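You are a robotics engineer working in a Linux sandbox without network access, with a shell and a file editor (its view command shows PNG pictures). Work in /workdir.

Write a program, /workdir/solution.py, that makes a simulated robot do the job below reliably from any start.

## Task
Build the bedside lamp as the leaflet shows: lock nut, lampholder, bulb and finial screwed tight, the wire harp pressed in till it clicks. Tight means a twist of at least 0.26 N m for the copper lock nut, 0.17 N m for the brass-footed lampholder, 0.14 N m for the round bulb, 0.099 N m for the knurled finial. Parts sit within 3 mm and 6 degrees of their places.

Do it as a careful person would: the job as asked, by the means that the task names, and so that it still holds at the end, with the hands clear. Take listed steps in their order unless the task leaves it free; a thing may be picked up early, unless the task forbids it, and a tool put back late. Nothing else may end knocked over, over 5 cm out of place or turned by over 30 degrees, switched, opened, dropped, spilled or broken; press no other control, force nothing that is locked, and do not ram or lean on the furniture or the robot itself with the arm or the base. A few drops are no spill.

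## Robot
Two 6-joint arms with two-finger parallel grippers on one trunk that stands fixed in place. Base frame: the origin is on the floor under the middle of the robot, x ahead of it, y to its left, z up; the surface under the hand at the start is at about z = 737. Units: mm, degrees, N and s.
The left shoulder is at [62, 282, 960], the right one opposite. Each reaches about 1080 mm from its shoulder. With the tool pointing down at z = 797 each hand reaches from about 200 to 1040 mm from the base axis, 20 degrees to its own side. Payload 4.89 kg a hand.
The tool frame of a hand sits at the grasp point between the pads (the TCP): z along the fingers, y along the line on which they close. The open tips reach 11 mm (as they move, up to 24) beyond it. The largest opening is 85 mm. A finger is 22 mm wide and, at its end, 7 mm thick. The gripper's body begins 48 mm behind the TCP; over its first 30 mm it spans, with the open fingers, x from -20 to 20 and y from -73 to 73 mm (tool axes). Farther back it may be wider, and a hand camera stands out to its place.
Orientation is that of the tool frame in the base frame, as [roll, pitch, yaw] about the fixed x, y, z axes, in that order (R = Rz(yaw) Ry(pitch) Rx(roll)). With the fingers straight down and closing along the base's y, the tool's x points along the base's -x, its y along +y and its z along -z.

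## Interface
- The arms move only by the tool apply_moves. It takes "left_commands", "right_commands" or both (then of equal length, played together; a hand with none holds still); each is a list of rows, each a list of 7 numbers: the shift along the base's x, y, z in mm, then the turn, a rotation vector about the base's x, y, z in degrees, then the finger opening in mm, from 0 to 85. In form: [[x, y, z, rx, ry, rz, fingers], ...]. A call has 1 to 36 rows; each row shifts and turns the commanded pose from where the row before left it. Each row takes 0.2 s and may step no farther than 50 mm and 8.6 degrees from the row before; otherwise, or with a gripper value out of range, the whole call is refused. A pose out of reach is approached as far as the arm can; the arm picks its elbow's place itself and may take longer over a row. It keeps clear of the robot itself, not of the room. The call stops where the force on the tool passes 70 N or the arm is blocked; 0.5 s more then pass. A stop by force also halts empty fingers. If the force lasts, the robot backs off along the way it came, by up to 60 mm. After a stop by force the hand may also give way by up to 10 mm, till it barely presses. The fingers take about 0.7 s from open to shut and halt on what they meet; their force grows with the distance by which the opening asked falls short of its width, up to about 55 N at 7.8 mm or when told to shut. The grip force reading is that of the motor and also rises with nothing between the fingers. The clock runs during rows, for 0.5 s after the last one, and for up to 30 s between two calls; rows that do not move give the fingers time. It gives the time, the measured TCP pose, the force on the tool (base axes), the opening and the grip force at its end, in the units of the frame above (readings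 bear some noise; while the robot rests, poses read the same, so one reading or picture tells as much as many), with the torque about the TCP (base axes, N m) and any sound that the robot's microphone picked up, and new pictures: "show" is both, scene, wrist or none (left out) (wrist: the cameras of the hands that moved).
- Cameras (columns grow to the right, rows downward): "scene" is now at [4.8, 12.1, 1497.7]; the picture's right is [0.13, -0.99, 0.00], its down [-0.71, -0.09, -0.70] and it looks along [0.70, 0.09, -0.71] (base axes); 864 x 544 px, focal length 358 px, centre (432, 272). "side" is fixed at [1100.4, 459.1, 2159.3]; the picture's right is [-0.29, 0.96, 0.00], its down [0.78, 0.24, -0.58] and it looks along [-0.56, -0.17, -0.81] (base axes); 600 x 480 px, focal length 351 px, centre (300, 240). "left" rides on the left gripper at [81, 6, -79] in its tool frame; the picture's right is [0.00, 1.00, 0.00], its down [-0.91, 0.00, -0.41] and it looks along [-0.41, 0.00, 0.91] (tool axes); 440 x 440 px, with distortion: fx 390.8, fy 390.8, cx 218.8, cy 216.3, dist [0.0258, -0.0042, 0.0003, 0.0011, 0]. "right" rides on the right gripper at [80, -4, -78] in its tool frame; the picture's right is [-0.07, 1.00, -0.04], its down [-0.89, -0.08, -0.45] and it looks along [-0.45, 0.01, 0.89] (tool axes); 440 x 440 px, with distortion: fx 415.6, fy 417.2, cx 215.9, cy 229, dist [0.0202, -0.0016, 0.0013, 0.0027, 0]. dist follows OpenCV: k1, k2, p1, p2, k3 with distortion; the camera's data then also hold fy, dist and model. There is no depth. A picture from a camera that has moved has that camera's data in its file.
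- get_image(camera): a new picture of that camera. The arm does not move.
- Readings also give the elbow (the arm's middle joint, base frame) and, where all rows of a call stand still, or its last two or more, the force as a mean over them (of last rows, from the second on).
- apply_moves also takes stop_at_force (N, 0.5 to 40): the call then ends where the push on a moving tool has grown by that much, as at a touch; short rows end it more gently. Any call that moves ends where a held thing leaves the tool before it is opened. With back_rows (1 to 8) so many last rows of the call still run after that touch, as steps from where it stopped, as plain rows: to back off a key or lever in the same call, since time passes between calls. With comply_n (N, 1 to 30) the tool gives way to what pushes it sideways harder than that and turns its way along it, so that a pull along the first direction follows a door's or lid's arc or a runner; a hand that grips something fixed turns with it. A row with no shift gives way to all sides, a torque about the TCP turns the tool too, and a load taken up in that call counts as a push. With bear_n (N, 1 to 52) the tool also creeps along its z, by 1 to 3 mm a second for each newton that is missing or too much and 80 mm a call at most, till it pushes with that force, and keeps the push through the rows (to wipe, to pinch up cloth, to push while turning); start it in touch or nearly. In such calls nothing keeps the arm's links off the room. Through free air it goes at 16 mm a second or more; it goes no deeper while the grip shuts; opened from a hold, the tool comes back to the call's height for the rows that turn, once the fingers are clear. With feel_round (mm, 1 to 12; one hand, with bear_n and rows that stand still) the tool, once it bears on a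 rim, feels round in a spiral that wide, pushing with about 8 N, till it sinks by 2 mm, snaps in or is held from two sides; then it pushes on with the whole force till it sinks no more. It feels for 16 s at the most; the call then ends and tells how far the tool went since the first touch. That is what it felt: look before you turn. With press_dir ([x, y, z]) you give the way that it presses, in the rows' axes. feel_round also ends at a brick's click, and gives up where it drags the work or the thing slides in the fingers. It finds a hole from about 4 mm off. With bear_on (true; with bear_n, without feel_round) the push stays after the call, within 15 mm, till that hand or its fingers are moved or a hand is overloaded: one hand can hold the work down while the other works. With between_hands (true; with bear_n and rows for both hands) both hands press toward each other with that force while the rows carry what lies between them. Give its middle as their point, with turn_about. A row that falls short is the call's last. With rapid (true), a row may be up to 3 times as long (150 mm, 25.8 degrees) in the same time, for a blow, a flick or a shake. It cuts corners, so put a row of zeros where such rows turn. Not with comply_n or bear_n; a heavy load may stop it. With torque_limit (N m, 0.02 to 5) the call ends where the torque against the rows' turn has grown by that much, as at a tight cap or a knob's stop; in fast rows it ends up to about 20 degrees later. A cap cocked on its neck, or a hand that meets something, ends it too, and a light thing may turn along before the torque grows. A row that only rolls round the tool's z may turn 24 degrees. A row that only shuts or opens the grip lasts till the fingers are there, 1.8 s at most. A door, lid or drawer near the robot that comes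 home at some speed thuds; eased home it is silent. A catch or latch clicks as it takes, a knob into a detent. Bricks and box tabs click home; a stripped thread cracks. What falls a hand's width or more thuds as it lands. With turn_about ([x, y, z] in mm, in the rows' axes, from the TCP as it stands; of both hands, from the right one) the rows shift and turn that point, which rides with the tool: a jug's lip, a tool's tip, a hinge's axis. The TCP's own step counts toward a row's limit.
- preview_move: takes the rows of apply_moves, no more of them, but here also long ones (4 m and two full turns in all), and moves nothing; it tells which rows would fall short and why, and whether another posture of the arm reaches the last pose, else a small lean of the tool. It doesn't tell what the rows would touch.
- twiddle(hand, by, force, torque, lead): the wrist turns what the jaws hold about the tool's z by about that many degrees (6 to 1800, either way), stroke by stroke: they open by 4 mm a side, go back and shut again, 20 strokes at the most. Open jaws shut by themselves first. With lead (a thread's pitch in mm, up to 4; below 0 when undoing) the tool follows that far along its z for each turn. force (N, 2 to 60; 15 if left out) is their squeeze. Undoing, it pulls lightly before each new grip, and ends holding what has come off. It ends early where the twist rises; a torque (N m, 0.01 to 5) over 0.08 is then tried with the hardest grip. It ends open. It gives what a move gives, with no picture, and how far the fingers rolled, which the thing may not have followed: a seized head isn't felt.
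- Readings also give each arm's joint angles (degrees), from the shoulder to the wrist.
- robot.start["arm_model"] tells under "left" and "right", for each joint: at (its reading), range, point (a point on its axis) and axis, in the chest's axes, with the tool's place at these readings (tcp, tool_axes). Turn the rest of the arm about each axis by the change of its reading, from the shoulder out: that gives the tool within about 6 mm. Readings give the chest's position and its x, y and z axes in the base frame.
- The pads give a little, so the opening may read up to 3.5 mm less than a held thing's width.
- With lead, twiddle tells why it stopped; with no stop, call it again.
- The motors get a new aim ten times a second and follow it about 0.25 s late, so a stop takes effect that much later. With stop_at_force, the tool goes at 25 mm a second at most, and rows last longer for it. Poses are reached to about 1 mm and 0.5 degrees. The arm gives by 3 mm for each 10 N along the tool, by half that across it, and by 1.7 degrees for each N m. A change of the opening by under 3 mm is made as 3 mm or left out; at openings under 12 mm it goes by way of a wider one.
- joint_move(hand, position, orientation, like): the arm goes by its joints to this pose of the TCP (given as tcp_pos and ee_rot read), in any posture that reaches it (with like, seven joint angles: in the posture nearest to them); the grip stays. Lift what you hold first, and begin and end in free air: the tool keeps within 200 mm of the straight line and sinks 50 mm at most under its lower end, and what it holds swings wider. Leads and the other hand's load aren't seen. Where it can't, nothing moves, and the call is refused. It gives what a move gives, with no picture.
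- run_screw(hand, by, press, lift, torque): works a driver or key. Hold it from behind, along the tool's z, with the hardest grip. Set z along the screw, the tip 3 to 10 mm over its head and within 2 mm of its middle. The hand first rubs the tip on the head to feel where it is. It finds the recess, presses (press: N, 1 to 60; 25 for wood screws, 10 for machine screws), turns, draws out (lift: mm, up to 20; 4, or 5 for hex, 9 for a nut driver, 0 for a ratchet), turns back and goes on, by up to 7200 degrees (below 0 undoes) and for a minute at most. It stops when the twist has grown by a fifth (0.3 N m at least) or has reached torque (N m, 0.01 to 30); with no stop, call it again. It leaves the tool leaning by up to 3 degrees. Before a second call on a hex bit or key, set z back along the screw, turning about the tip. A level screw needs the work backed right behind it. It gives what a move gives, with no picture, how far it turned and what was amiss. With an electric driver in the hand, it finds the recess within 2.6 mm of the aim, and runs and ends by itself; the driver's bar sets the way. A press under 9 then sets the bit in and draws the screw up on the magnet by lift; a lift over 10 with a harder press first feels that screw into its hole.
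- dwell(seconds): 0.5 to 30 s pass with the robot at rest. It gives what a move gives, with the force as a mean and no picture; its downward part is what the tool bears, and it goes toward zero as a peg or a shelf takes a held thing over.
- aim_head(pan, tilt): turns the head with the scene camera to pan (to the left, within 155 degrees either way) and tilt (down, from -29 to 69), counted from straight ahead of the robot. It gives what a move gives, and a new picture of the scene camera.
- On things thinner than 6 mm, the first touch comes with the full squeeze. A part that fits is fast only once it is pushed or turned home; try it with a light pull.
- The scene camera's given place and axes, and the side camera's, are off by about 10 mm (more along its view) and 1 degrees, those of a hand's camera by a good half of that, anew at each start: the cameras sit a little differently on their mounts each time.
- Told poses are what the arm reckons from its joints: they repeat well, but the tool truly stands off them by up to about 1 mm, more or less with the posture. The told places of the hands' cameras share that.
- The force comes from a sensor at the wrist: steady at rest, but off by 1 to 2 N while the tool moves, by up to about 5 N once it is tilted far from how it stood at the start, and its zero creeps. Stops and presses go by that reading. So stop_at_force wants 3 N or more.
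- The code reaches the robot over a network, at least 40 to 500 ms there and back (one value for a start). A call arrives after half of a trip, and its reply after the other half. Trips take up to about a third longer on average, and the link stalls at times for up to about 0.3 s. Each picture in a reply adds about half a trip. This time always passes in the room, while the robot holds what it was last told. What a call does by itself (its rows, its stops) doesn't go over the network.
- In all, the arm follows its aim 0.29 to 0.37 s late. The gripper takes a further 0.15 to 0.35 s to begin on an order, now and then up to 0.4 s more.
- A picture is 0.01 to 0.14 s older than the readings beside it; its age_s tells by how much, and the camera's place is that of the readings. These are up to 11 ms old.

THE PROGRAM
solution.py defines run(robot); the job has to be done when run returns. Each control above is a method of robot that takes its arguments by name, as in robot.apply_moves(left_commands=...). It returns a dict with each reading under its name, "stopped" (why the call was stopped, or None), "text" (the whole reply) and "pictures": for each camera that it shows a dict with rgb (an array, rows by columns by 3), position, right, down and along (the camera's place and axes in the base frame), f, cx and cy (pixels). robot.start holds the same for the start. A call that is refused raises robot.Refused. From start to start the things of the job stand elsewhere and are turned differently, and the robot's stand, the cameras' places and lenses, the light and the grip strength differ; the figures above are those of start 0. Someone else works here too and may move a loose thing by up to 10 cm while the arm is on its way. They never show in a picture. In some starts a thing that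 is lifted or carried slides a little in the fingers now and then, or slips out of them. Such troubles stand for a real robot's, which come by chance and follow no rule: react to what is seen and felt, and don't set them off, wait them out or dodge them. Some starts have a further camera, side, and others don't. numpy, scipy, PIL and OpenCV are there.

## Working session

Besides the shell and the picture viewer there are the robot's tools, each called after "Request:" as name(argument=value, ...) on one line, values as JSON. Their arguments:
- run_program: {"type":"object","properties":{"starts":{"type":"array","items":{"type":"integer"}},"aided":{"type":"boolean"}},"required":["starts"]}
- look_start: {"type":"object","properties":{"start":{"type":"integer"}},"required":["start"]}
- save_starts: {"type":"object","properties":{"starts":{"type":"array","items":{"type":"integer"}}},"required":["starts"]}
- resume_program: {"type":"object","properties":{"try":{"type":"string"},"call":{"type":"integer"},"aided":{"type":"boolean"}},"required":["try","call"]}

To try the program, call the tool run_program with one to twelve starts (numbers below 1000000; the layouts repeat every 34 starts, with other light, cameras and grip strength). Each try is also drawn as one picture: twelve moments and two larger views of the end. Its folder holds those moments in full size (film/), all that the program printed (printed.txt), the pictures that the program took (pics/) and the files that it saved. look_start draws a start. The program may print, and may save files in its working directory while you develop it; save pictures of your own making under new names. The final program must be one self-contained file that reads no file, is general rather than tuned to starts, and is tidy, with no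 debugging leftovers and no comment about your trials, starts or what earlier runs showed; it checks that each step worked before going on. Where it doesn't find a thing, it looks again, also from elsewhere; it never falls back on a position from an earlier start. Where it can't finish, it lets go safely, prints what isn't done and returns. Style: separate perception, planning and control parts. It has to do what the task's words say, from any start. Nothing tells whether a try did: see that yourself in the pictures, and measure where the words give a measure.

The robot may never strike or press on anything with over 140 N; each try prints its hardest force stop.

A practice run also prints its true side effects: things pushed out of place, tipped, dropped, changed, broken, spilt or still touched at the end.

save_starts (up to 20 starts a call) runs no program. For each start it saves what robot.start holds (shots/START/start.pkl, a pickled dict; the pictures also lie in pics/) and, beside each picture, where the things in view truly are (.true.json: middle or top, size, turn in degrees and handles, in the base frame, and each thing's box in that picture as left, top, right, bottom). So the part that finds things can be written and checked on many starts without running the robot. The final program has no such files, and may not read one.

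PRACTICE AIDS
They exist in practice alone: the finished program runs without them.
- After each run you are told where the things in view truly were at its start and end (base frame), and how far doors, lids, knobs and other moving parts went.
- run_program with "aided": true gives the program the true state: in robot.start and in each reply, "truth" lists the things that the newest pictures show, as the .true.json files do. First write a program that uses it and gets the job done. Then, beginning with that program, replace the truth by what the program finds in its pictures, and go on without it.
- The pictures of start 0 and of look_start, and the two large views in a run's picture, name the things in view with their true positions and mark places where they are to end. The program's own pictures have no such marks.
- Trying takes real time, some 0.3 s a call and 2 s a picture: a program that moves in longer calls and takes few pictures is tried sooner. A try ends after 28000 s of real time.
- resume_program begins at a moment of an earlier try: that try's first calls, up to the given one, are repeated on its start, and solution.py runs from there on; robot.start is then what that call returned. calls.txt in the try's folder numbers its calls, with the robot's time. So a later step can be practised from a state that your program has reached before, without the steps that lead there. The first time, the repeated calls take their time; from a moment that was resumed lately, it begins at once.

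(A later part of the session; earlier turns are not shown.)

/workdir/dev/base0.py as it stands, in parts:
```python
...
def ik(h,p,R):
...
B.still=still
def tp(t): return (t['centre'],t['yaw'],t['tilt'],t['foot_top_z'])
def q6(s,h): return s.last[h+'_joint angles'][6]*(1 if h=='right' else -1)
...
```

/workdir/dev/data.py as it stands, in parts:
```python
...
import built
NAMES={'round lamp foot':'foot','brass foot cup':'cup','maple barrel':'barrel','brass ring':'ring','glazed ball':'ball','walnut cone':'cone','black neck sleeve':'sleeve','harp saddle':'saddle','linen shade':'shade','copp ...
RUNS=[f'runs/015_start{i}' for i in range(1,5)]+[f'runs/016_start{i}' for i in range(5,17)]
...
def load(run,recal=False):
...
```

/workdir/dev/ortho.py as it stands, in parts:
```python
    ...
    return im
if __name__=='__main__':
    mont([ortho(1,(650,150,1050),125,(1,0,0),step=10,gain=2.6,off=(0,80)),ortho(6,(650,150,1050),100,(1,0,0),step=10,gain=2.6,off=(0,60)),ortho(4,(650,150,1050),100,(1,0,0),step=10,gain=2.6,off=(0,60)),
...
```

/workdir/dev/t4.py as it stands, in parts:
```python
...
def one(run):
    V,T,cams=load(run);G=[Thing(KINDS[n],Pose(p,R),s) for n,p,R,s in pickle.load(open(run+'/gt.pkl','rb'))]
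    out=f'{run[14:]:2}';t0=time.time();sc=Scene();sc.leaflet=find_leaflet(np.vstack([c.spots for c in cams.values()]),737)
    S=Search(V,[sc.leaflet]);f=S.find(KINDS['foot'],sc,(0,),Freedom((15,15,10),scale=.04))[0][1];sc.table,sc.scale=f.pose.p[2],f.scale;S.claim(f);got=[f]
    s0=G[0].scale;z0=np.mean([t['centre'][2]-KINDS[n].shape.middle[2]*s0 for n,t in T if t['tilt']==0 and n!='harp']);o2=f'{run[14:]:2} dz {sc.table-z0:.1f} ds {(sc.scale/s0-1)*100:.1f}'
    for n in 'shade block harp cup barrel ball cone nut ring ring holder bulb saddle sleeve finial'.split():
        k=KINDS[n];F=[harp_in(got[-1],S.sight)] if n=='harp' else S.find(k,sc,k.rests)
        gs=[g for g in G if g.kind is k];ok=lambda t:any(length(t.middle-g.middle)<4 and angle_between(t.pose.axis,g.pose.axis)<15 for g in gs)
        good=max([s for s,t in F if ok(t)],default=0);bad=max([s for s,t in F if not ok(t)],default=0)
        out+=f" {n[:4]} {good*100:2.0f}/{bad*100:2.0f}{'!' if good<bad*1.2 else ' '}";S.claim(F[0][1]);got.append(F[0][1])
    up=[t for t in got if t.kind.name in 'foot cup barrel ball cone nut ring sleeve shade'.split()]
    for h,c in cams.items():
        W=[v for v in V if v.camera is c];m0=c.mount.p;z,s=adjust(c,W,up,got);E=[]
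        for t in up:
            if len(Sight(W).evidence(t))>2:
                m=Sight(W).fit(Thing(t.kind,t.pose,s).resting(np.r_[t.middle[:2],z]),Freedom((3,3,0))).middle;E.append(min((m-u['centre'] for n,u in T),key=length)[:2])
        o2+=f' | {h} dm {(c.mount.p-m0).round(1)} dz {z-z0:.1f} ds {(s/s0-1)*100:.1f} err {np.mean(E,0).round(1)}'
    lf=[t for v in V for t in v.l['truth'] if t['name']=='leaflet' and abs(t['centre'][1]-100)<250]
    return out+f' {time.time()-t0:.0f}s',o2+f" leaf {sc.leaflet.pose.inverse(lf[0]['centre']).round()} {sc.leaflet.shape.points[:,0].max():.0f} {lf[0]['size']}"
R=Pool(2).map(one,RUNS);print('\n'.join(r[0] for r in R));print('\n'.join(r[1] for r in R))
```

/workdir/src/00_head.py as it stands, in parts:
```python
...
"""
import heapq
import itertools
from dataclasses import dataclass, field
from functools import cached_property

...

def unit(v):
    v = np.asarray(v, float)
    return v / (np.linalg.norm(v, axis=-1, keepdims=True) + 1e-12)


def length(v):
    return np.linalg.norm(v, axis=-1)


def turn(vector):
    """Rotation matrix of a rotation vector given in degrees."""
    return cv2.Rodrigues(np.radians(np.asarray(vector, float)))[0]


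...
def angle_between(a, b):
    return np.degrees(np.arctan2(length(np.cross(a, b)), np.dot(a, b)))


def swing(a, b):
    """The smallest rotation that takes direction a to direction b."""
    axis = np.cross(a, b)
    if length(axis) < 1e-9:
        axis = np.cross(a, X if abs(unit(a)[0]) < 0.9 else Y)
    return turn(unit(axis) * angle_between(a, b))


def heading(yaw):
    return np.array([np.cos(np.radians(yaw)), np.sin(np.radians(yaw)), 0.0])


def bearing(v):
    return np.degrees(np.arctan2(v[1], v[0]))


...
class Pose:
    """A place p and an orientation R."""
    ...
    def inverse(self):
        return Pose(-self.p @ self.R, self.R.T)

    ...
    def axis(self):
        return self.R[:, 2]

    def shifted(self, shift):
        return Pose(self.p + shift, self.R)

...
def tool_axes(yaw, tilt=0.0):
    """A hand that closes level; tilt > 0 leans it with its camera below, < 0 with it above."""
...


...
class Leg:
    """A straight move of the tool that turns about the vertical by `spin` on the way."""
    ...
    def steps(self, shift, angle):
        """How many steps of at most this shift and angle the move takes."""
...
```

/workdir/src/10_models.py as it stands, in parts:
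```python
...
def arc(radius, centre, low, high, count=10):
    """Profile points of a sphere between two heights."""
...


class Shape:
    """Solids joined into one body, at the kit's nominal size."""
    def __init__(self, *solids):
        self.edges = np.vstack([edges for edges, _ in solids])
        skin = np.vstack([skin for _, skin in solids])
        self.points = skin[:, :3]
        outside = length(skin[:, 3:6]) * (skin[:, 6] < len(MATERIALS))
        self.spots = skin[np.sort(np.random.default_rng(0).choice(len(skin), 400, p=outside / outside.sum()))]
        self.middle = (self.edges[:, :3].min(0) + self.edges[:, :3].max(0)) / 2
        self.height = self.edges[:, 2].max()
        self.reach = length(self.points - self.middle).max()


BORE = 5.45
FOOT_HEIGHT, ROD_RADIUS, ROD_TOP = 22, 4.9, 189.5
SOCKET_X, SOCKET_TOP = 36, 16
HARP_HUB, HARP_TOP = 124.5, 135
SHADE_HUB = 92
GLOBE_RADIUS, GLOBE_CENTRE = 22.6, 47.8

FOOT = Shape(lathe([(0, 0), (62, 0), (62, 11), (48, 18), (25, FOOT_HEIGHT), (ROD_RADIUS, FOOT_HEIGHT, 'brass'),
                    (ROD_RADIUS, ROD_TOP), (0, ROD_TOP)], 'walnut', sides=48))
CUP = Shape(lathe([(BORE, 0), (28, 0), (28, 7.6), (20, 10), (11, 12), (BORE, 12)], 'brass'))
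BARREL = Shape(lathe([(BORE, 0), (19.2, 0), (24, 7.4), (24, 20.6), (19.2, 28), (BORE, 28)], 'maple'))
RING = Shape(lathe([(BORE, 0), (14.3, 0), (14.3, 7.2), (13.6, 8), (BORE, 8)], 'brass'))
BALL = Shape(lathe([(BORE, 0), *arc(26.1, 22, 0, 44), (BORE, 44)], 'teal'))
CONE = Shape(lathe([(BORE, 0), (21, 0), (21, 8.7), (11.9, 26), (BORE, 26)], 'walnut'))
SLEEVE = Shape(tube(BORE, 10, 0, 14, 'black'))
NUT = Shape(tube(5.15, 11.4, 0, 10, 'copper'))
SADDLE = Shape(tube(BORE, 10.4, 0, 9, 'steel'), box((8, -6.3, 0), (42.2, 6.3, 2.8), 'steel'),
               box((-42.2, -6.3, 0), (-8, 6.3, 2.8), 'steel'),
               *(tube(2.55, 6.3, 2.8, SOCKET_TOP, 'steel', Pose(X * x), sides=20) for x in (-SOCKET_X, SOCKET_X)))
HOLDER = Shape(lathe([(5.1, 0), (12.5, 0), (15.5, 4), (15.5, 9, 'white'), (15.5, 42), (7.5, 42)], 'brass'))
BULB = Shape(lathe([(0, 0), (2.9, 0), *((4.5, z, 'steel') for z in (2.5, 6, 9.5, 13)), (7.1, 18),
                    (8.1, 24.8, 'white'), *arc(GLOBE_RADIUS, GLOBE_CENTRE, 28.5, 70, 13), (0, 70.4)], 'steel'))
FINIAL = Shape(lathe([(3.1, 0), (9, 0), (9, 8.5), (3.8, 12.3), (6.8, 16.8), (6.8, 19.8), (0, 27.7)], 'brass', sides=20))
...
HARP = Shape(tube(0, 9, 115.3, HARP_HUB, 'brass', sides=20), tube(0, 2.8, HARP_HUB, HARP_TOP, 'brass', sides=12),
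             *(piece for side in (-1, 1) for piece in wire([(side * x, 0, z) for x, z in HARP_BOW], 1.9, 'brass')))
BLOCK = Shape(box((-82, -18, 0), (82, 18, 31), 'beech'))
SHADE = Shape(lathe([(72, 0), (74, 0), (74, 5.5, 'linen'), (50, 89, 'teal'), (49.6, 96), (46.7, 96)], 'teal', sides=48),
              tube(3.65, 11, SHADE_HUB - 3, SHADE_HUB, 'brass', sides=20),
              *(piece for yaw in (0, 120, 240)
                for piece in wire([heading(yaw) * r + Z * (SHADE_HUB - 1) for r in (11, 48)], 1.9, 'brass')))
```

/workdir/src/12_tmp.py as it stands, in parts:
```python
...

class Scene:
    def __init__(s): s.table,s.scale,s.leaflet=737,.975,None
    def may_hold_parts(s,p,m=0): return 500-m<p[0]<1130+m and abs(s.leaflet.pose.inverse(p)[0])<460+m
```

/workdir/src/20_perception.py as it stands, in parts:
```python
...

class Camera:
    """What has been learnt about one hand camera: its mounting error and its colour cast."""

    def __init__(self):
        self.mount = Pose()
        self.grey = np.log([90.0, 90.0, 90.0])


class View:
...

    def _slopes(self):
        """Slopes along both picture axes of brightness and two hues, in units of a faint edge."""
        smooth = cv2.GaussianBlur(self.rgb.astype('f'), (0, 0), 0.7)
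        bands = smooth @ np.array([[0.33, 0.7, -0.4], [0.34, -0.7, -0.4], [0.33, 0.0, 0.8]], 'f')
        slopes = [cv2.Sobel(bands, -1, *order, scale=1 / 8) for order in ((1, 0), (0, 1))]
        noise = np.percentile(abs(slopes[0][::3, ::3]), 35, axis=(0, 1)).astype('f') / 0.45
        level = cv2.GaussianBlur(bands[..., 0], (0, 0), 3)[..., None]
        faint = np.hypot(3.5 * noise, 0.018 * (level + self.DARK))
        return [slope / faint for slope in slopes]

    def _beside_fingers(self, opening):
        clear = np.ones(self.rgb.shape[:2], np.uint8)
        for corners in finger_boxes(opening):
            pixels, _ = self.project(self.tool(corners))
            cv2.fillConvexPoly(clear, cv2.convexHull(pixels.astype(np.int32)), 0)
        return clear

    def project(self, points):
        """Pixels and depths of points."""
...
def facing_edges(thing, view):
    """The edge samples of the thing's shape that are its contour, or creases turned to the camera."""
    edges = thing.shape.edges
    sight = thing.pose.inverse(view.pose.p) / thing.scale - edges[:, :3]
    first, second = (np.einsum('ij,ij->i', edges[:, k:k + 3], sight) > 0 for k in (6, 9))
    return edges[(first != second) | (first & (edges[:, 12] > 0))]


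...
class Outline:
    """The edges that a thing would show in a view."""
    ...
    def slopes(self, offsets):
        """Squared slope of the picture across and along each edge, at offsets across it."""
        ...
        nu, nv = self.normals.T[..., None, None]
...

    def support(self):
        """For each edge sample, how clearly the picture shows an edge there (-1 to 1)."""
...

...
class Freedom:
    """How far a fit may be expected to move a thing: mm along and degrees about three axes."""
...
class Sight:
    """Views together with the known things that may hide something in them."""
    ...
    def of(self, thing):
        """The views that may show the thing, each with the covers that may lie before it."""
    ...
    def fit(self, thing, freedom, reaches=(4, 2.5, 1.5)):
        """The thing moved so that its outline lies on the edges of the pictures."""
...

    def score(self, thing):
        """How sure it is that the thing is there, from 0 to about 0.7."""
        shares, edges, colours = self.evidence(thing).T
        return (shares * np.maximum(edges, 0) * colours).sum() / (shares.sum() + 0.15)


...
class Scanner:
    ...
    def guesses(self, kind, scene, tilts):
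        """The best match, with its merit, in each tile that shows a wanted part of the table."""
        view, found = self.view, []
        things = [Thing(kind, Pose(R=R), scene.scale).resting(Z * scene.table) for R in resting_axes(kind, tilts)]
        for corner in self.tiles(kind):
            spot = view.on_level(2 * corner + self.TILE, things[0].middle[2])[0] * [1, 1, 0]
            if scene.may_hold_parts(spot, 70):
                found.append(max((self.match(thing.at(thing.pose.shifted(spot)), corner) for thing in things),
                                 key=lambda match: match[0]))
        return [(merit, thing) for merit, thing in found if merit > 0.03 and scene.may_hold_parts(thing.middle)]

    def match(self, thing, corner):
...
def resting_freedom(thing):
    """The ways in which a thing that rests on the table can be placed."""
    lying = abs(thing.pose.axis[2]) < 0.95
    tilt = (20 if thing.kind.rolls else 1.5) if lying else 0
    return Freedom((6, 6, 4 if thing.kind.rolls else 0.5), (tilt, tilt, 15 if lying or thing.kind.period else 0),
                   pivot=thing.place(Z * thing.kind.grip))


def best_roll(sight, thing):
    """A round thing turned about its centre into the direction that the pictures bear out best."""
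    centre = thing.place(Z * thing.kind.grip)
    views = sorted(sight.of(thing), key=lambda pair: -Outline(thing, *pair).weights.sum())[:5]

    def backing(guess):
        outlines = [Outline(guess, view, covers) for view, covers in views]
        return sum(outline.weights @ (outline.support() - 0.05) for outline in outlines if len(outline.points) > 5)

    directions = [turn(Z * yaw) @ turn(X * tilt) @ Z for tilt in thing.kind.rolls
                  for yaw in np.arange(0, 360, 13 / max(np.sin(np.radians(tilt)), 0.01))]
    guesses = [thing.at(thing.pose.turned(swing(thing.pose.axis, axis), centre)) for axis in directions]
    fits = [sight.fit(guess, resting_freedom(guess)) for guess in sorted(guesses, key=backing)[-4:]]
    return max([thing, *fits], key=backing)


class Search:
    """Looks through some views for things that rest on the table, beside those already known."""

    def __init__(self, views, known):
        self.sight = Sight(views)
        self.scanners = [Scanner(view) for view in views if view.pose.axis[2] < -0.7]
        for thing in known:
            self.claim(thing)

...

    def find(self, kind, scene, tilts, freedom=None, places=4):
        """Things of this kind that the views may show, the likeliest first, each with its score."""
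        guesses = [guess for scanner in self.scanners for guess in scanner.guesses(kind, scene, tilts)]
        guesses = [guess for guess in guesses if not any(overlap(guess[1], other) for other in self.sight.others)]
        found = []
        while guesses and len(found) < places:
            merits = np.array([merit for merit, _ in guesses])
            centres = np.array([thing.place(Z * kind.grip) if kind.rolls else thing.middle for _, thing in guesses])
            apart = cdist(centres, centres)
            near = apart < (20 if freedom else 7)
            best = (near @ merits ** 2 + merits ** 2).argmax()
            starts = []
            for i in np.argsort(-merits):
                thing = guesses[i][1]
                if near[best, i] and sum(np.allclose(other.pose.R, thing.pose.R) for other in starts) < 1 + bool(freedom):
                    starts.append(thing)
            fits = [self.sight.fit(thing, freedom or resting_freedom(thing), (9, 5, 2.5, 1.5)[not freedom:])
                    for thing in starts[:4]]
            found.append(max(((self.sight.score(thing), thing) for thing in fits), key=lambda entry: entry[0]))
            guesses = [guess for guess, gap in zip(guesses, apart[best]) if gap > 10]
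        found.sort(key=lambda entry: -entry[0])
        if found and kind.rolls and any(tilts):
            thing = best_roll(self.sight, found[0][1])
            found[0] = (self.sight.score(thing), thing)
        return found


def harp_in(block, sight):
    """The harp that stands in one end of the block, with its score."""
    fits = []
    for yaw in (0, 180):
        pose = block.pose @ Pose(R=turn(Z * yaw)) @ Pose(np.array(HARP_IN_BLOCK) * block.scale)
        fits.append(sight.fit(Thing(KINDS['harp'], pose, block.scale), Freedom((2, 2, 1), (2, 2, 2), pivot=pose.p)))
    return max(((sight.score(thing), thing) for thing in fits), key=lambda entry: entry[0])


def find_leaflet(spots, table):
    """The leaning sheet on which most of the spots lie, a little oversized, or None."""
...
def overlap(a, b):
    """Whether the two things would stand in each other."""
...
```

View /workdir/dev/v.png

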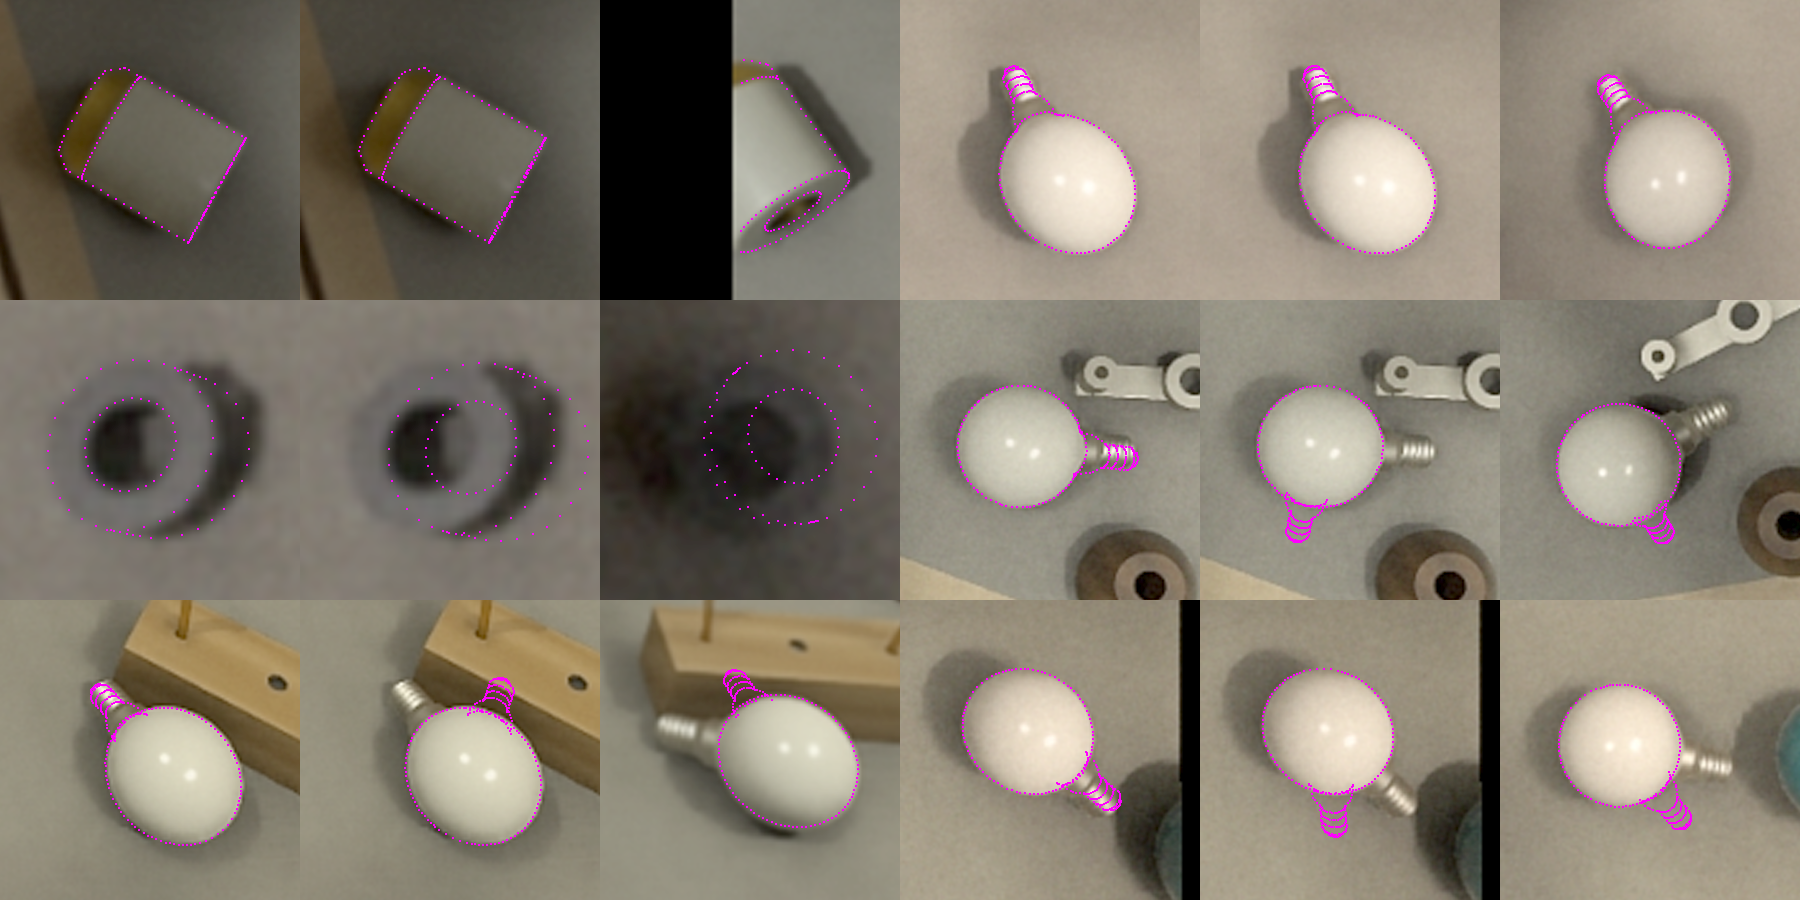

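```bash
cd /workdir && rm src/12_tmp.py && python3 - <<'E'
s=open('src/10_models.py').read()
s=s.replace("""*((4.5, z, 'steel') for z in (2.5, 6, 9.5, 13)), (7.1, 18),
                    (8.1, 24.8, 'white'), *arc(""","""(4.5, 2.5), (4.5, 13), (7.1, 18), (8.1, 24.8, 'white'),
                    *arc(""")
s=s.replace('''        skin = np.vstack([skin for _, skin in solids])
''','''        self.skin = skin = np.vstack([skin for _, skin in solids])
''')
s=s.replace('''        self.reach = length(self.points - self.middle).max()
''','''        self.reach = length(self.points - self.middle).max()

    def solid(self, pose=Pose()):
        """The shape as one solid of a larger body."""
        edges, skin = self.edges.copy(), self.skin.copy()
        for table, width in ((edges, 12), (skin, 6)):
            table[:, :width] = (table[:, :width].reshape(-1, 3) @ pose.R.T).reshape(-1, width)
            table[:, :3] += pose.p
        return edges, skin
''')
s+='''HARP_IN_BLOCK = (-30.5, 0, 4)
LEAFLET_LENGTH = 350


@dataclass(eq=False)
class Kind:
    """A kind of part. Its own z is up on the finished lamp, and the fingers close along its own y."""
    name: str
    shape: Shape
    width: float = 0  # between the pads
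    hold: tuple = ((0, 0, 0), (0, 0, 0))  # ends of the line along which the pads may bear
    squeeze: float = 85  # by how much less than its width the fingers are asked to close
    rests: tuple = (0,)  # tilts in which it is laid out
    fallen: tuple = ()  # further tilts in which it may come to rest
    period: float = 0  # turn about z after which it looks the same; 0 if round
    reversible: bool = False  # the same either way up
    rolls: tuple = ()  # if it is a sphere: the tilts worth trying
    stands_first: bool = False  # can only be mounted from a grip from above


def upright(low, high):
    return (0, 0, low), (0, 0, high)


KINDS = {kind.name: kind for kind in (
    Kind('foot', FOOT, 10, upright(172, 189)),
    Kind('block', BLOCK, period=180),
    Kind('cup', CUP, 53.5, upright(0, 7.6), fallen=(90, 162, 180)),
    Kind('barrel', BARREL, 46, upright(7.4, 20.6), fallen=(90,), reversible=True),
    Kind('ring', RING, 28.5, upright(0, 8), fallen=(90,), reversible=True),
    Kind('ball', BALL, 49.5, upright(18, 26), fallen=(45, 90), reversible=True, rolls=(0, 30, 45, 60, 75, 90)),
    Kind('cone', CONE, 40, upright(0, 8.7), fallen=(90, 118, 180)),
    Kind('sleeve', SLEEVE, 19, upright(0, 14), fallen=(90,), reversible=True),
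    Kind('saddle', SADDLE, 20, upright(0, 9), fallen=(90, 180), period=180),
    Kind('nut', NUT, 23, upright(0, 10), fallen=(90,), reversible=True),
    Kind('lampholder', HOLDER, 31, upright(14, 36), rests=(90,), fallen=(0, 180)),
    Kind('bulb', BULB, 45, upright(GLOBE_CENTRE - 4, GLOBE_CENTRE + 4), 5, rests=(71, 105), rolls=(54, 71, 88, 105)),
    Kind('harp', HARP, 18, upright(115.3, HARP_HUB), fallen=(86,), period=180),
    Kind('shade', SHADE, 4, ((19, 0, SHADE_HUB - 1), (35, 0, SHADE_HUB - 1)), period=120),
    Kind('finial', FINIAL, 17.3, upright(0, 8.5), 5, rests=(100,), fallen=(0,), stands_first=True),
)}


@dataclass
class Thread:
    pitch: float
    travel: float  # from where the part rests when it is set on, down to its seat
    tight: float  # the twist that the task asks for


@dataclass
class Step:
    """One panel of the leaflet. Heights are those of the part's underside over the table."""
    kind: Kind
    seat: float
    entry: float = ROD_TOP  # where it first meets what it goes on
    thread: Thread = None

    @property
    def landing(self):
        return self.seat + (self.thread.travel if self.thread else 0)


STEPS = [Step(KINDS[name], *rest) for name, *rest in (
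    ('cup', 22), ('barrel', 34), ('ring', 62), ('ball', 70), ('ring', 114), ('cone', 122), ('sleeve', 148),
    ('saddle', 162),
    ('nut', 171, ROD_TOP, Thread(1.0, 7.2, 0.26)),
    ('lampholder', 182.8, ROD_TOP, Thread(1.0, 4.4, 0.17)),
    ('bulb', 206.6, 225, Thread(2.8, 7.8, 0.14)),
    ('harp', 165.4, 162 + SOCKET_TOP),
    ('shade', 202.4, 213),
    ('finial', 293.4, 300.5, Thread(1.0, 6.5, 0.099)),
)]


class Thing:
    """A part of some kind, at a pose and a scale."""

    def __init__(self, kind, pose, scale):
        self.kind, self.shape, self.pose, self.scale = kind, kind.shape, pose, scale
        self.middle = self.place(self.shape.middle)
        self.handle = self.place(np.mean(kind.hold, axis=0))
        self.reach = self.shape.reach * scale
        self.width = kind.width * scale

    def place(self, points):
        return self.pose(np.asarray(points) * self.scale)

    @cached_property
    def points(self):
        return self.place(self.shape.points)

    @cached_property
    def footprint(self):
        return cv2.convexHull(self.points[:, :2].astype('f'))

    @property
    def tilt(self):
        return angle_between(self.pose.axis, Z)

    def at(self, pose):
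        return Thing(self.kind, pose, self.scale)

    def resting(self, spot):
        """The thing with its middle over the spot and its lowest point at the spot's height."""
        low = self.place(self.shape.edges[:, :3])[:, 2].min()
        return self.at(self.pose.shifted(spot - np.r_[self.middle[:2], low]))

    def flipped(self):
        return self.at(self.pose.turned(turn(self.pose.R[:, 0] * 180), self.middle))


# ======================================================================================
# Models: the robot
# ======================================================================================

SIDES = {'left': 1, 'right': -1}
WIDE_OPEN = 85
PAD_HALF, PAD_LENGTH, PAD_THICK = 11, 37, 7
ARM_BASE = np.array([60.0, 420.0, 960.0])  # of the left arm; the right one is its mirror image
UPPER_ARM, FOREARM, WRIST_SIDE, WRIST_LINK, HAND_LENGTH = 425, 392, 134, 100, 242
JOINT_RANGE = np.array([(-60, 80), (-40, 105), (14, 150), (20, 215), (22, 142), (-172, 172)])  # as far as used
HAND_BOXES = (((-20, -68, -78), (20, 68, -48)), ((-32, -45, -95), (32, 45, -75)), ((-36, -36, -220), (36, 36, -95)),
              ((-58, -20, -120), (-30, 20, -81)), ((36, -12, -140), (80, 12, -108)),
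              ((64, -21, -112), (88, 21, -74)), ((80, -21, -112), (101, 21, -80)))
HAND_SPHERES = np.array([(0, 0, -5, 45), (0, 0, -60, 72), (0, 0, -110, 62), (82, 0, -95, 34)])
LINK_RADIUS = 52


def fingertip(opening):
    """How far beyond the tool's centre point the fingers reach."""
    return -33 + np.sqrt(57 ** 2 - (opening / 2 - 6) ** 2)


def finger_boxes(opening):
    """Opposite corners of the pads, of their backs and of the knuckles."""
    tip, half = fingertip(opening), opening / 2
    return [((-x, side * half, tip - far), (x, side * (half + thick), tip - near))
            for x, thick, near, far in ((PAD_HALF, PAD_THICK, 0, PAD_LENGTH), (PAD_HALF, 14, 7, 45),
                                        (19, 30, 40, 55), (20, 62 - 0.38 * opening, 52, 70)) for side in (-1, 1)]


def box_points(boxes, spacing):
    """Points on the faces of boxes."""
    points = []
    for corners in boxes:
        lines = [np.linspace(a, b, int(abs(b - a) / spacing) + 2) for a, b in zip(*corners)]
        grid = np.stack(np.meshgrid(*lines), -1).reshape(-1, 3)
        points.append(grid[((grid == corners[0]) | (grid == corners[1])).any(1)])
    return np.vstack(points)


HAND_POINTS = box_points(HAND_BOXES, 9)


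@lru_cache(maxsize=None)
def finger_points(opening):
    boxes = finger_boxes(opening)
    return np.vstack([box_points(boxes[:4], 4), box_points(boxes[4:], 7)])


@dataclass
class Posture:
    joints: np.ndarray
    links: np.ndarray  # centres of the spheres that hold the forearm and the wrist
    tool: Pose

    @property
    def spheres(self):
        return np.vstack([np.c_[self.links, np.full(len(self.links), LINK_RADIUS)],
                          np.c_[self.tool(HAND_SPHERES[:, :3]), HAND_SPHERES[:, 3]]])


def shoulder(hand):
    return ARM_BASE * [1, SIDES[hand], 1]


def posture(hand, tool, slack=0):
    """The arm's elbow-up posture for a tool pose, or None if that is out of the joints' range."""
    mirror = np.array([1, SIDES[hand], 1])
    z, x = tool.axis * mirror, tool.R[:, 0] * mirror
    wrist = tool.p * mirror - HAND_LENGTH * z - ARM_BASE
    swivel = bearing(wrist) + np.degrees(np.arcsin(min(WRIST_SIDE / length(wrist[:2]), 1)))
    out, side = heading(swivel), heading(swivel + 90)
    pitch = np.arctan2(-z[2], z @ out)
    link = np.sin(pitch) * out + np.cos(pitch) * Z
    ahead, up = (wrist - WRIST_LINK * link) @ out, wrist[2] - WRIST_LINK * link[2]
    bend = np.arccos(np.clip((ahead ** 2 + up ** 2 - UPPER_ARM ** 2 - FOREARM ** 2) / (2 * UPPER_ARM * FOREARM), -1, 1))
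    lift = np.arctan2(ahead, up) - np.arctan2(FOREARM * np.sin(bend), UPPER_ARM + FOREARM * np.cos(bend))
    roll = np.arctan2(np.linalg.det([link, x, z]), -link @ x)
    joints = np.r_[-swivel, np.degrees([lift, bend, lift + bend + np.pi / 2 - pitch, np.arccos(-z @ side), roll])]
    if (joints < JOINT_RANGE[:, 0] - slack).any() or (joints > JOINT_RANGE[:, 1] + slack).any():
        return None
    elbow, end = UPPER_ARM * (np.sin(lift) * out + np.cos(lift) * Z), ahead * out + up * Z
    links = [end + (elbow - end) * share for share in (1, 0.8, 0.6, 0.4, 0.2, 0)]
    links += [end - side * WRIST_SIDE / 2, wrist - 115 * link, wrist - 50 * link, wrist - 15 * z, wrist + 60 * z]
    return Posture(joints, (np.array(links) + ARM_BASE) * mirror, tool)
'''
open('src/10_models.py','w').write(s)

s=open('src/00_head.py').read()
s=s.replace("import cached_property","import cached_property, lru_cache").replace("import heapq","import copy\nimport heapq").replace("dataclass, field","dataclass, field, replace")
open('src/00_head.py','w').write(s)

s=open('src/20_perception.py').read()
s=s.replace('''        for corners in finger_boxes(opening):
            pixels, _ = self.project(self.tool(corners))''','''        for corners in finger_boxes(opening)[:6]:
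            pixels, _ = self.project(self.tool(list(itertools.product(*zip(*corners)))))''')
s=s.replace("pivot=thing.place(Z * thing.kind.grip))","pivot=thing.handle if thing.kind.rolls else None)")
a=s.index("def best_roll(");b=s.index("class Search:")
s=s[:a]+'''def best_roll(sight, thing, table):
    """A sphere turned about its centre till its cap or bore lies where the pictures are busy."""
    views = sorted(sight.of(thing), key=lambda pair: -Outline(thing, *pair).weights.sum())[:6]
    if not views:
        return thing

    def busy(guess):
        marks = [0.0]
        for view, covers in views:
            outline = Outline(guess, view, covers)
            narrow = (length(outline.edges[:, :2]) < 6) & (outline.edges[:, 2] < GLOBE_CENTRE)
            if narrow.sum() > 8:
                energy = np.percentile(sum(outline.slopes(np.arange(-2.0, 3)))[narrow].max(1), 35)
                marks.append(energy / (energy + 6))
        return sum(marks) / len(marks)

    directions = [turn(Z * yaw) @ turn(X * tilt) @ Z for tilt in thing.kind.rolls
                  for yaw in np.arange(0, 360, 9 / max(np.sin(np.radians(tilt)), 0.01))]
    guesses = [thing.at(thing.pose.turned(swing(thing.pose.axis, axis), thing.handle)) for axis in directions]
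    guesses = [guess for guess in guesses if guess.pose.p[2] > table - 3] or [thing]
    return sight.fit(max(guesses, key=busy), Freedom((2, 2, 2), (5, 5, 5), pivot=thing.handle), (3, 1.5))


'''+s[b:]
a=s.index("    def find(self, kind");b=s.index("def harp_in(")
s=s[:a]+'''    def find(self, kind, scene, tilts, freedom=None):
        """The likeliest thing of this kind in the views, with its score; (0, None) if there is none."""
        guesses = [guess for scanner in self.scanners for guess in scanner.guesses(kind, scene, tilts)]
        guesses = [guess for guess in guesses if not any(overlap(guess[1], other) for other in self.sight.others)]
        score, found = 0, None
        for rank, starts in enumerate(itertools.islice(gather(guesses, 20 if freedom else 7), 9)):
            if rank > 2 and score > SURE:
                break
            for start in starts:
                thing = self.sight.fit(start, freedom or resting_freedom(start), (9, 5, 2.5, 1.5)[not freedom:])
                score, found = max((score, found), (self.sight.score(thing), thing), key=first)
        if found and kind.rolls and any(tilts):
            found = best_roll(self.sight, found, scene.table)
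        return score, found


def gather(guesses, within):
    """Groups of unlike guesses for one place, the place with the most votes first."""
    guesses = sorted(guesses, key=first, reverse=True)
    while guesses:
        votes = np.array([merit for merit, _ in guesses]) ** 2
        centres = np.array([thing.handle if thing.kind.rolls else thing.middle for _, thing in guesses])
        apart = cdist(centres, centres)
        gaps = apart[((apart < within) @ votes + votes).argmax()]
        starts = []
        for (_, thing), gap in zip(guesses, gaps):
            if gap < within and all(length(thing.pose.p - other.pose.p) > 2.5 or not np.allclose(thing.pose.R, other.pose.R)
                                    for other in starts):
                starts.append(thing)
        yield starts[:4]
        guesses = [guess for guess, gap in zip(guesses, gaps) if gap > within + 3]


'''+s[b:]
s=s.replace("key=lambda match: match[0]","key=first").replace("key=lambda entry: entry[0]","key=first")
s=s.replace('''class Camera:''','''SURE, LIKELY = 0.27, 0.12  # scores from which a find needs no second look, and from which it counts at all
APPARENT_SCALE = 0.995  # blurred edges make a part look this much smaller than it is


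class Camera:''')
s=s.replace('''    def _slopes(self):''','''    def from_tool(self):
        """The same view in the frame of its hand."""
        view = copy.copy(self)
        view.told, view.tool = self.tool.inverse @ self.told, Pose()
        return view

    def _slopes(self):''')
s=s.replace('''    def score(self, thing):''','''    def backing(self, thing):
        """How well the pictures bear out as much of the thing's outline as is in sight, up to 1."""
        outlines = [Outline(thing, view, covers) for view, covers in self.of(thing)]
        outlines = [outline for outline in outlines if len(outline.points) > 5]
        return sum(o.weights @ o.support() for o in outlines) / (sum(o.weights.sum() for o in outlines) + 30)

    def track(self, thing, freedom, good=0.4, tries=10):
        """Like fit, but also from other starts within the freedom until a fit is good; with its backing."""
        fitted = self.fit(thing, freedom)
        best = (self.backing(fitted) + 0.02, fitted)
        chance = np.random.default_rng(0).normal(size=(tries, 6)) * np.r_[freedom.shift, freedom.turn]
        for jump in [np.zeros(6), *chance]:
            pivot = thing.middle if freedom.pivot is None else freedom.pivot
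            start = thing.pose.turned(turn(freedom.axes @ jump[3:]), pivot).shifted(freedom.axes @ jump[:3])
            fitted = self.fit(thing.at(start), freedom, (12, 6, 3, 1.5))
            best = max(best, (self.backing(fitted), fitted), key=first)
            if best[0] > good:
                break
        return best

    def score(self, thing):''')
s=s.replace("first, second = (np.einsum","one, other = (np.einsum").replace("edges[(first != second) | (first & (edges[:, 12] > 0))]","edges[(one != other) | (one & (edges[:, 12] > 0))]")
s+='''

class Scene:
    """What is known of the table: the loose parts, the lamp as far as it is built and the fixtures."""

    def __init__(self, table):
        self.table, self.scale = table, 0.975
        self.leaflet = self.block = self.lamp = self.area = None
        self.loose = []

    def things(self, *without):
        return [thing for thing in (self.leaflet, self.block, self.lamp, *self.loose) if thing and thing not in without]

    def may_hold_parts(self, point, margin=0):
        """Whether the point is within reach and before this kit's leaflet, not by a neighbour's."""
        if self.leaflet:
            across, _, before = self.leaflet.pose.inverse(point)
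            if abs(across) > 470 + margin or (before < -margin - 15 and abs(across) < self.leaflet.reach / 2):
                return False
        return 420 - margin < point[0] < 1150 + margin

    def swap(self, old, new):
        self.loose = [thing for thing in self.loose if thing is not old] + ([new] if new else [])

    def on_lamp(self, kind, height, yaw=0.0):
        """A part of this kind on the lamp's axis, at a nominal height."""
        place = np.r_[self.lamp.pose.p[:2], self.lamp.pose.p[2] + height * self.scale]
        return Thing(kind, Pose(place, self.lamp.pose.R @ turn(Z * yaw)), self.scale)

    def lamp_with(self, kind, height, axes=None):
        """The lamp with one more part."""
        lamp = self.lamp
        yaw = 0 if axes is None else bearing(lamp.pose.R.T @ axes[:, 0])
        shape = Shape(lamp.shape.solid(), kind.shape.solid(Pose(Z * height, turn(Z * yaw))))
        return Thing(replace(lamp.kind, shape=shape, period=lamp.kind.period or kind.period), lamp.pose, lamp.scale)


def lamp_freedom(lamp):
    return Freedom((4, 4, 0.7), (0, 0, 8 if lamp.kind.period else 0), pivot=lamp.pose.p)


def locate_lamp(sight, lamp):
    """The lamp fitted to the views, however its saddle has turned, with its backing."""
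    backing, lamp = sight.track(lamp, lamp_freedom(lamp), good=0.3, tries=6)
    if lamp.kind.period:
        turned = max((lamp.at(lamp.pose @ Pose(R=turn(Z * yaw))) for yaw in range(-90, 90, 6)), key=sight.backing)
        turned = sight.fit(turned, lamp_freedom(lamp))
        return max((backing, lamp), (sight.backing(turned), turned), key=first)
    return backing, lamp


def locate_held(views, held):
    """The pose in the hand of what it holds, with its backing.

    One camera tells little of the distance, so that stays near what was expected unless the thing
    has visibly slid.
    """
    sight = Sight(view.from_tool() for view in views)
    ray = unit((held.handle - sight.views[0].pose.p) * [1, 0, 1])
    axes = np.c_[np.cross(Y, ray), Y, ray]
    sway = 5 if held.kind.rolls or held.kind.period else 0.7
    backing, found = sight.track(held, Freedom((3, 1.2, 2), (sway, 7, sway), 0.005, axes, held.handle))
    slid = (found.handle - held.handle) @ axes
    if abs(slid[0]) < 1.2 and abs(slid[2]) < 3:
        found = found.at(found.pose.shifted(-0.7 * slid[2] * ray))
    return backing, found
'''
open('src/20_perception.py','w').write(s)
s=open('src/00_head.py').read()
s=s.replace('''def unit(v):''','''def first(pair):
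    return pair[0]


def unit(v):''')
open('src/00_head.py','w').write(s)
E
cat > src/30_planning.py <<'E'


# ======================================================================================
# Planning
# ======================================================================================

FINGER_ROOM = 11  # by how much the fingers open beyond a part's width


def parking(hand):
    return Pose(shoulder(hand) + [420, 40 * SIDES[hand], 130], tool_axes(0))


class Terrain:
    """A height map of the table. A hand that is clear of it can also come and go straight up."""

    CELL, ORIGIN, SIZE = 2.0, np.array([350.0, -650.0]), np.array([500, 750])
    MARGINS = (2, 4, 8, 14, 22, LINK_RADIUS + 6)  # the grades of clearance, and the one for the arm's links
    ROOMY = 3  # the grade wanted on the way
    NEIGHBOURS = 150  # how high the things beside the kit are taken to be

    def __init__(self, scene, *without):
        self.table = scene.table
        heights = np.full(self.SIZE, -1e3, 'f')
        for thing in scene.things(*without):
            np.maximum.at(heights, self.cells(thing.points), thing.points[:, 2].astype('f'))
        self.heights, maps = heights, []
        for inner, margin in zip((0, *self.MARGINS), self.MARGINS):
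            size = 2 * round((margin - inner) / self.CELL) + 1
            heights = cv2.dilate(heights, cv2.getStructuringElement(cv2.MORPH_ELLIPSE, (size, size)))
            maps.append(heights + margin - 1.5)
        self.maps = np.dstack(maps)
        self.across, self.sides = Y, np.array([-1e4, 1e4])
        if scene.area is not None:
            self.across = scene.block.pose.R[:, 0]
            self.sides = np.percentile(scene.area[:, 0] @ self.across[:2], [0, 100])

    def cells(self, points):
        return tuple(np.clip(((points[:, :2] - self.ORIGIN) / self.CELL).astype(int), 0, self.SIZE - 1).T)

    def grade(self, points):
        """How many of the margins all these points keep."""
        return (self.maps[self.cells(points)] < points[:, 2:]).all(0).sum()

    def clearance(self, stance, opening):
        """The grade of an arm's clearance (0 if it touches), and how far it reaches out over the neighbours."""
        fingers, body = stance.tool(finger_points(round(opening))), stance.tool(HAND_POINTS)
        if (fingers[:, 2].min() < self.table or body[:, 2].min() < self.table + 2.5
                or stance.links[:, 2].min() < self.table + LINK_RADIUS + 6 or self.grade(stance.links) < len(self.MARGINS)):
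            return 0, 0
        points = np.vstack([fingers, body, *(stance.links + (side * self.across - Z) * 40 for side in (-1, 1))])
        low = points[points[:, 2] < self.table + self.NEIGHBOURS] @ self.across
        beyond = max(self.sides[0] - low.min(initial=1e4), low.max(initial=-1e4) - self.sides[1], 0)
        return max(min(self.grade(fingers), self.grade(body) - 1), 0), beyond

    def cost(self, hand, tool, opening, rise=0):
        """How awkward it is to work at this pose and to come to it from above; infinite if it can't be done."""
        stance = posture(hand, tool)
        above = stance and posture(hand, tool.shifted(Z * rise))
        grade, beyond = self.clearance(stance, opening) if above else (0, 0)
        if not grade or beyond > 80:
            return np.inf
        joints = np.array([stance.joints, above.joints])
        spare = np.minimum(joints - JOINT_RANGE[:, 0], JOINT_RANGE[:, 1] - joints).min(0)
        return ((40, 18, 7, 2, 0)[grade - 1] + 0.8 * max(beyond - 20, 0) + np.maximum(14 - spare, 0).sum()
                + 0.02 * abs(stance.joints[5]))

    def room(self):
        """For each cell, the distance to the nearest thing."""
        return cv2.distanceTransform((self.maps[..., 0] < 0).astype(np.uint8), cv2.DIST_L2, 5) * self.CELL


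def gap_between(spheres, others):
    return (cdist(spheres[:, :3], others[:, :3]) - spheres[:, 3:] - others[:, 3]).min()


def plan_route(terrain, hand, start, goal, opening, load, other_arm):
    """The legs of a short way between two poses that keeps clear of everything, or None.

    The load is given in the tool's frame, the other arm as spheres.
    """
    cargo = load.points[::max(1, len(load.points) // 500)] if load else None

    def passable(leg, plumb):
        last = None
        for share in np.linspace(0, 1, int(leg.steps(16, 7)) + 2):
            stance = posture(hand, leg.at(share), slack=2.5)
            if not stance or (last and abs(stance.joints - last.joints).max() > 60):
                return False
            if gap_between(stance.spheres, other_arm) < (0 if plumb else 15):
                return False
            if not plumb:
                grade, beyond = terrain.clearance(stance, opening)
                if grade < terrain.ROOMY or beyond > 30 or (load and terrain.grade(stance.tool(cargo)) <= terrain.ROOMY):
                    return False
            last = stance
        return True

    def connect(a, b):
        direct = Leg(a, b)
        plumb = length(b.p[:2] - a.p[:2]) < 4 and direct.steps(1e9, 1) < 2
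        if not plumb and min(a.p[2], b.p[2]) < terrain.table + 45:
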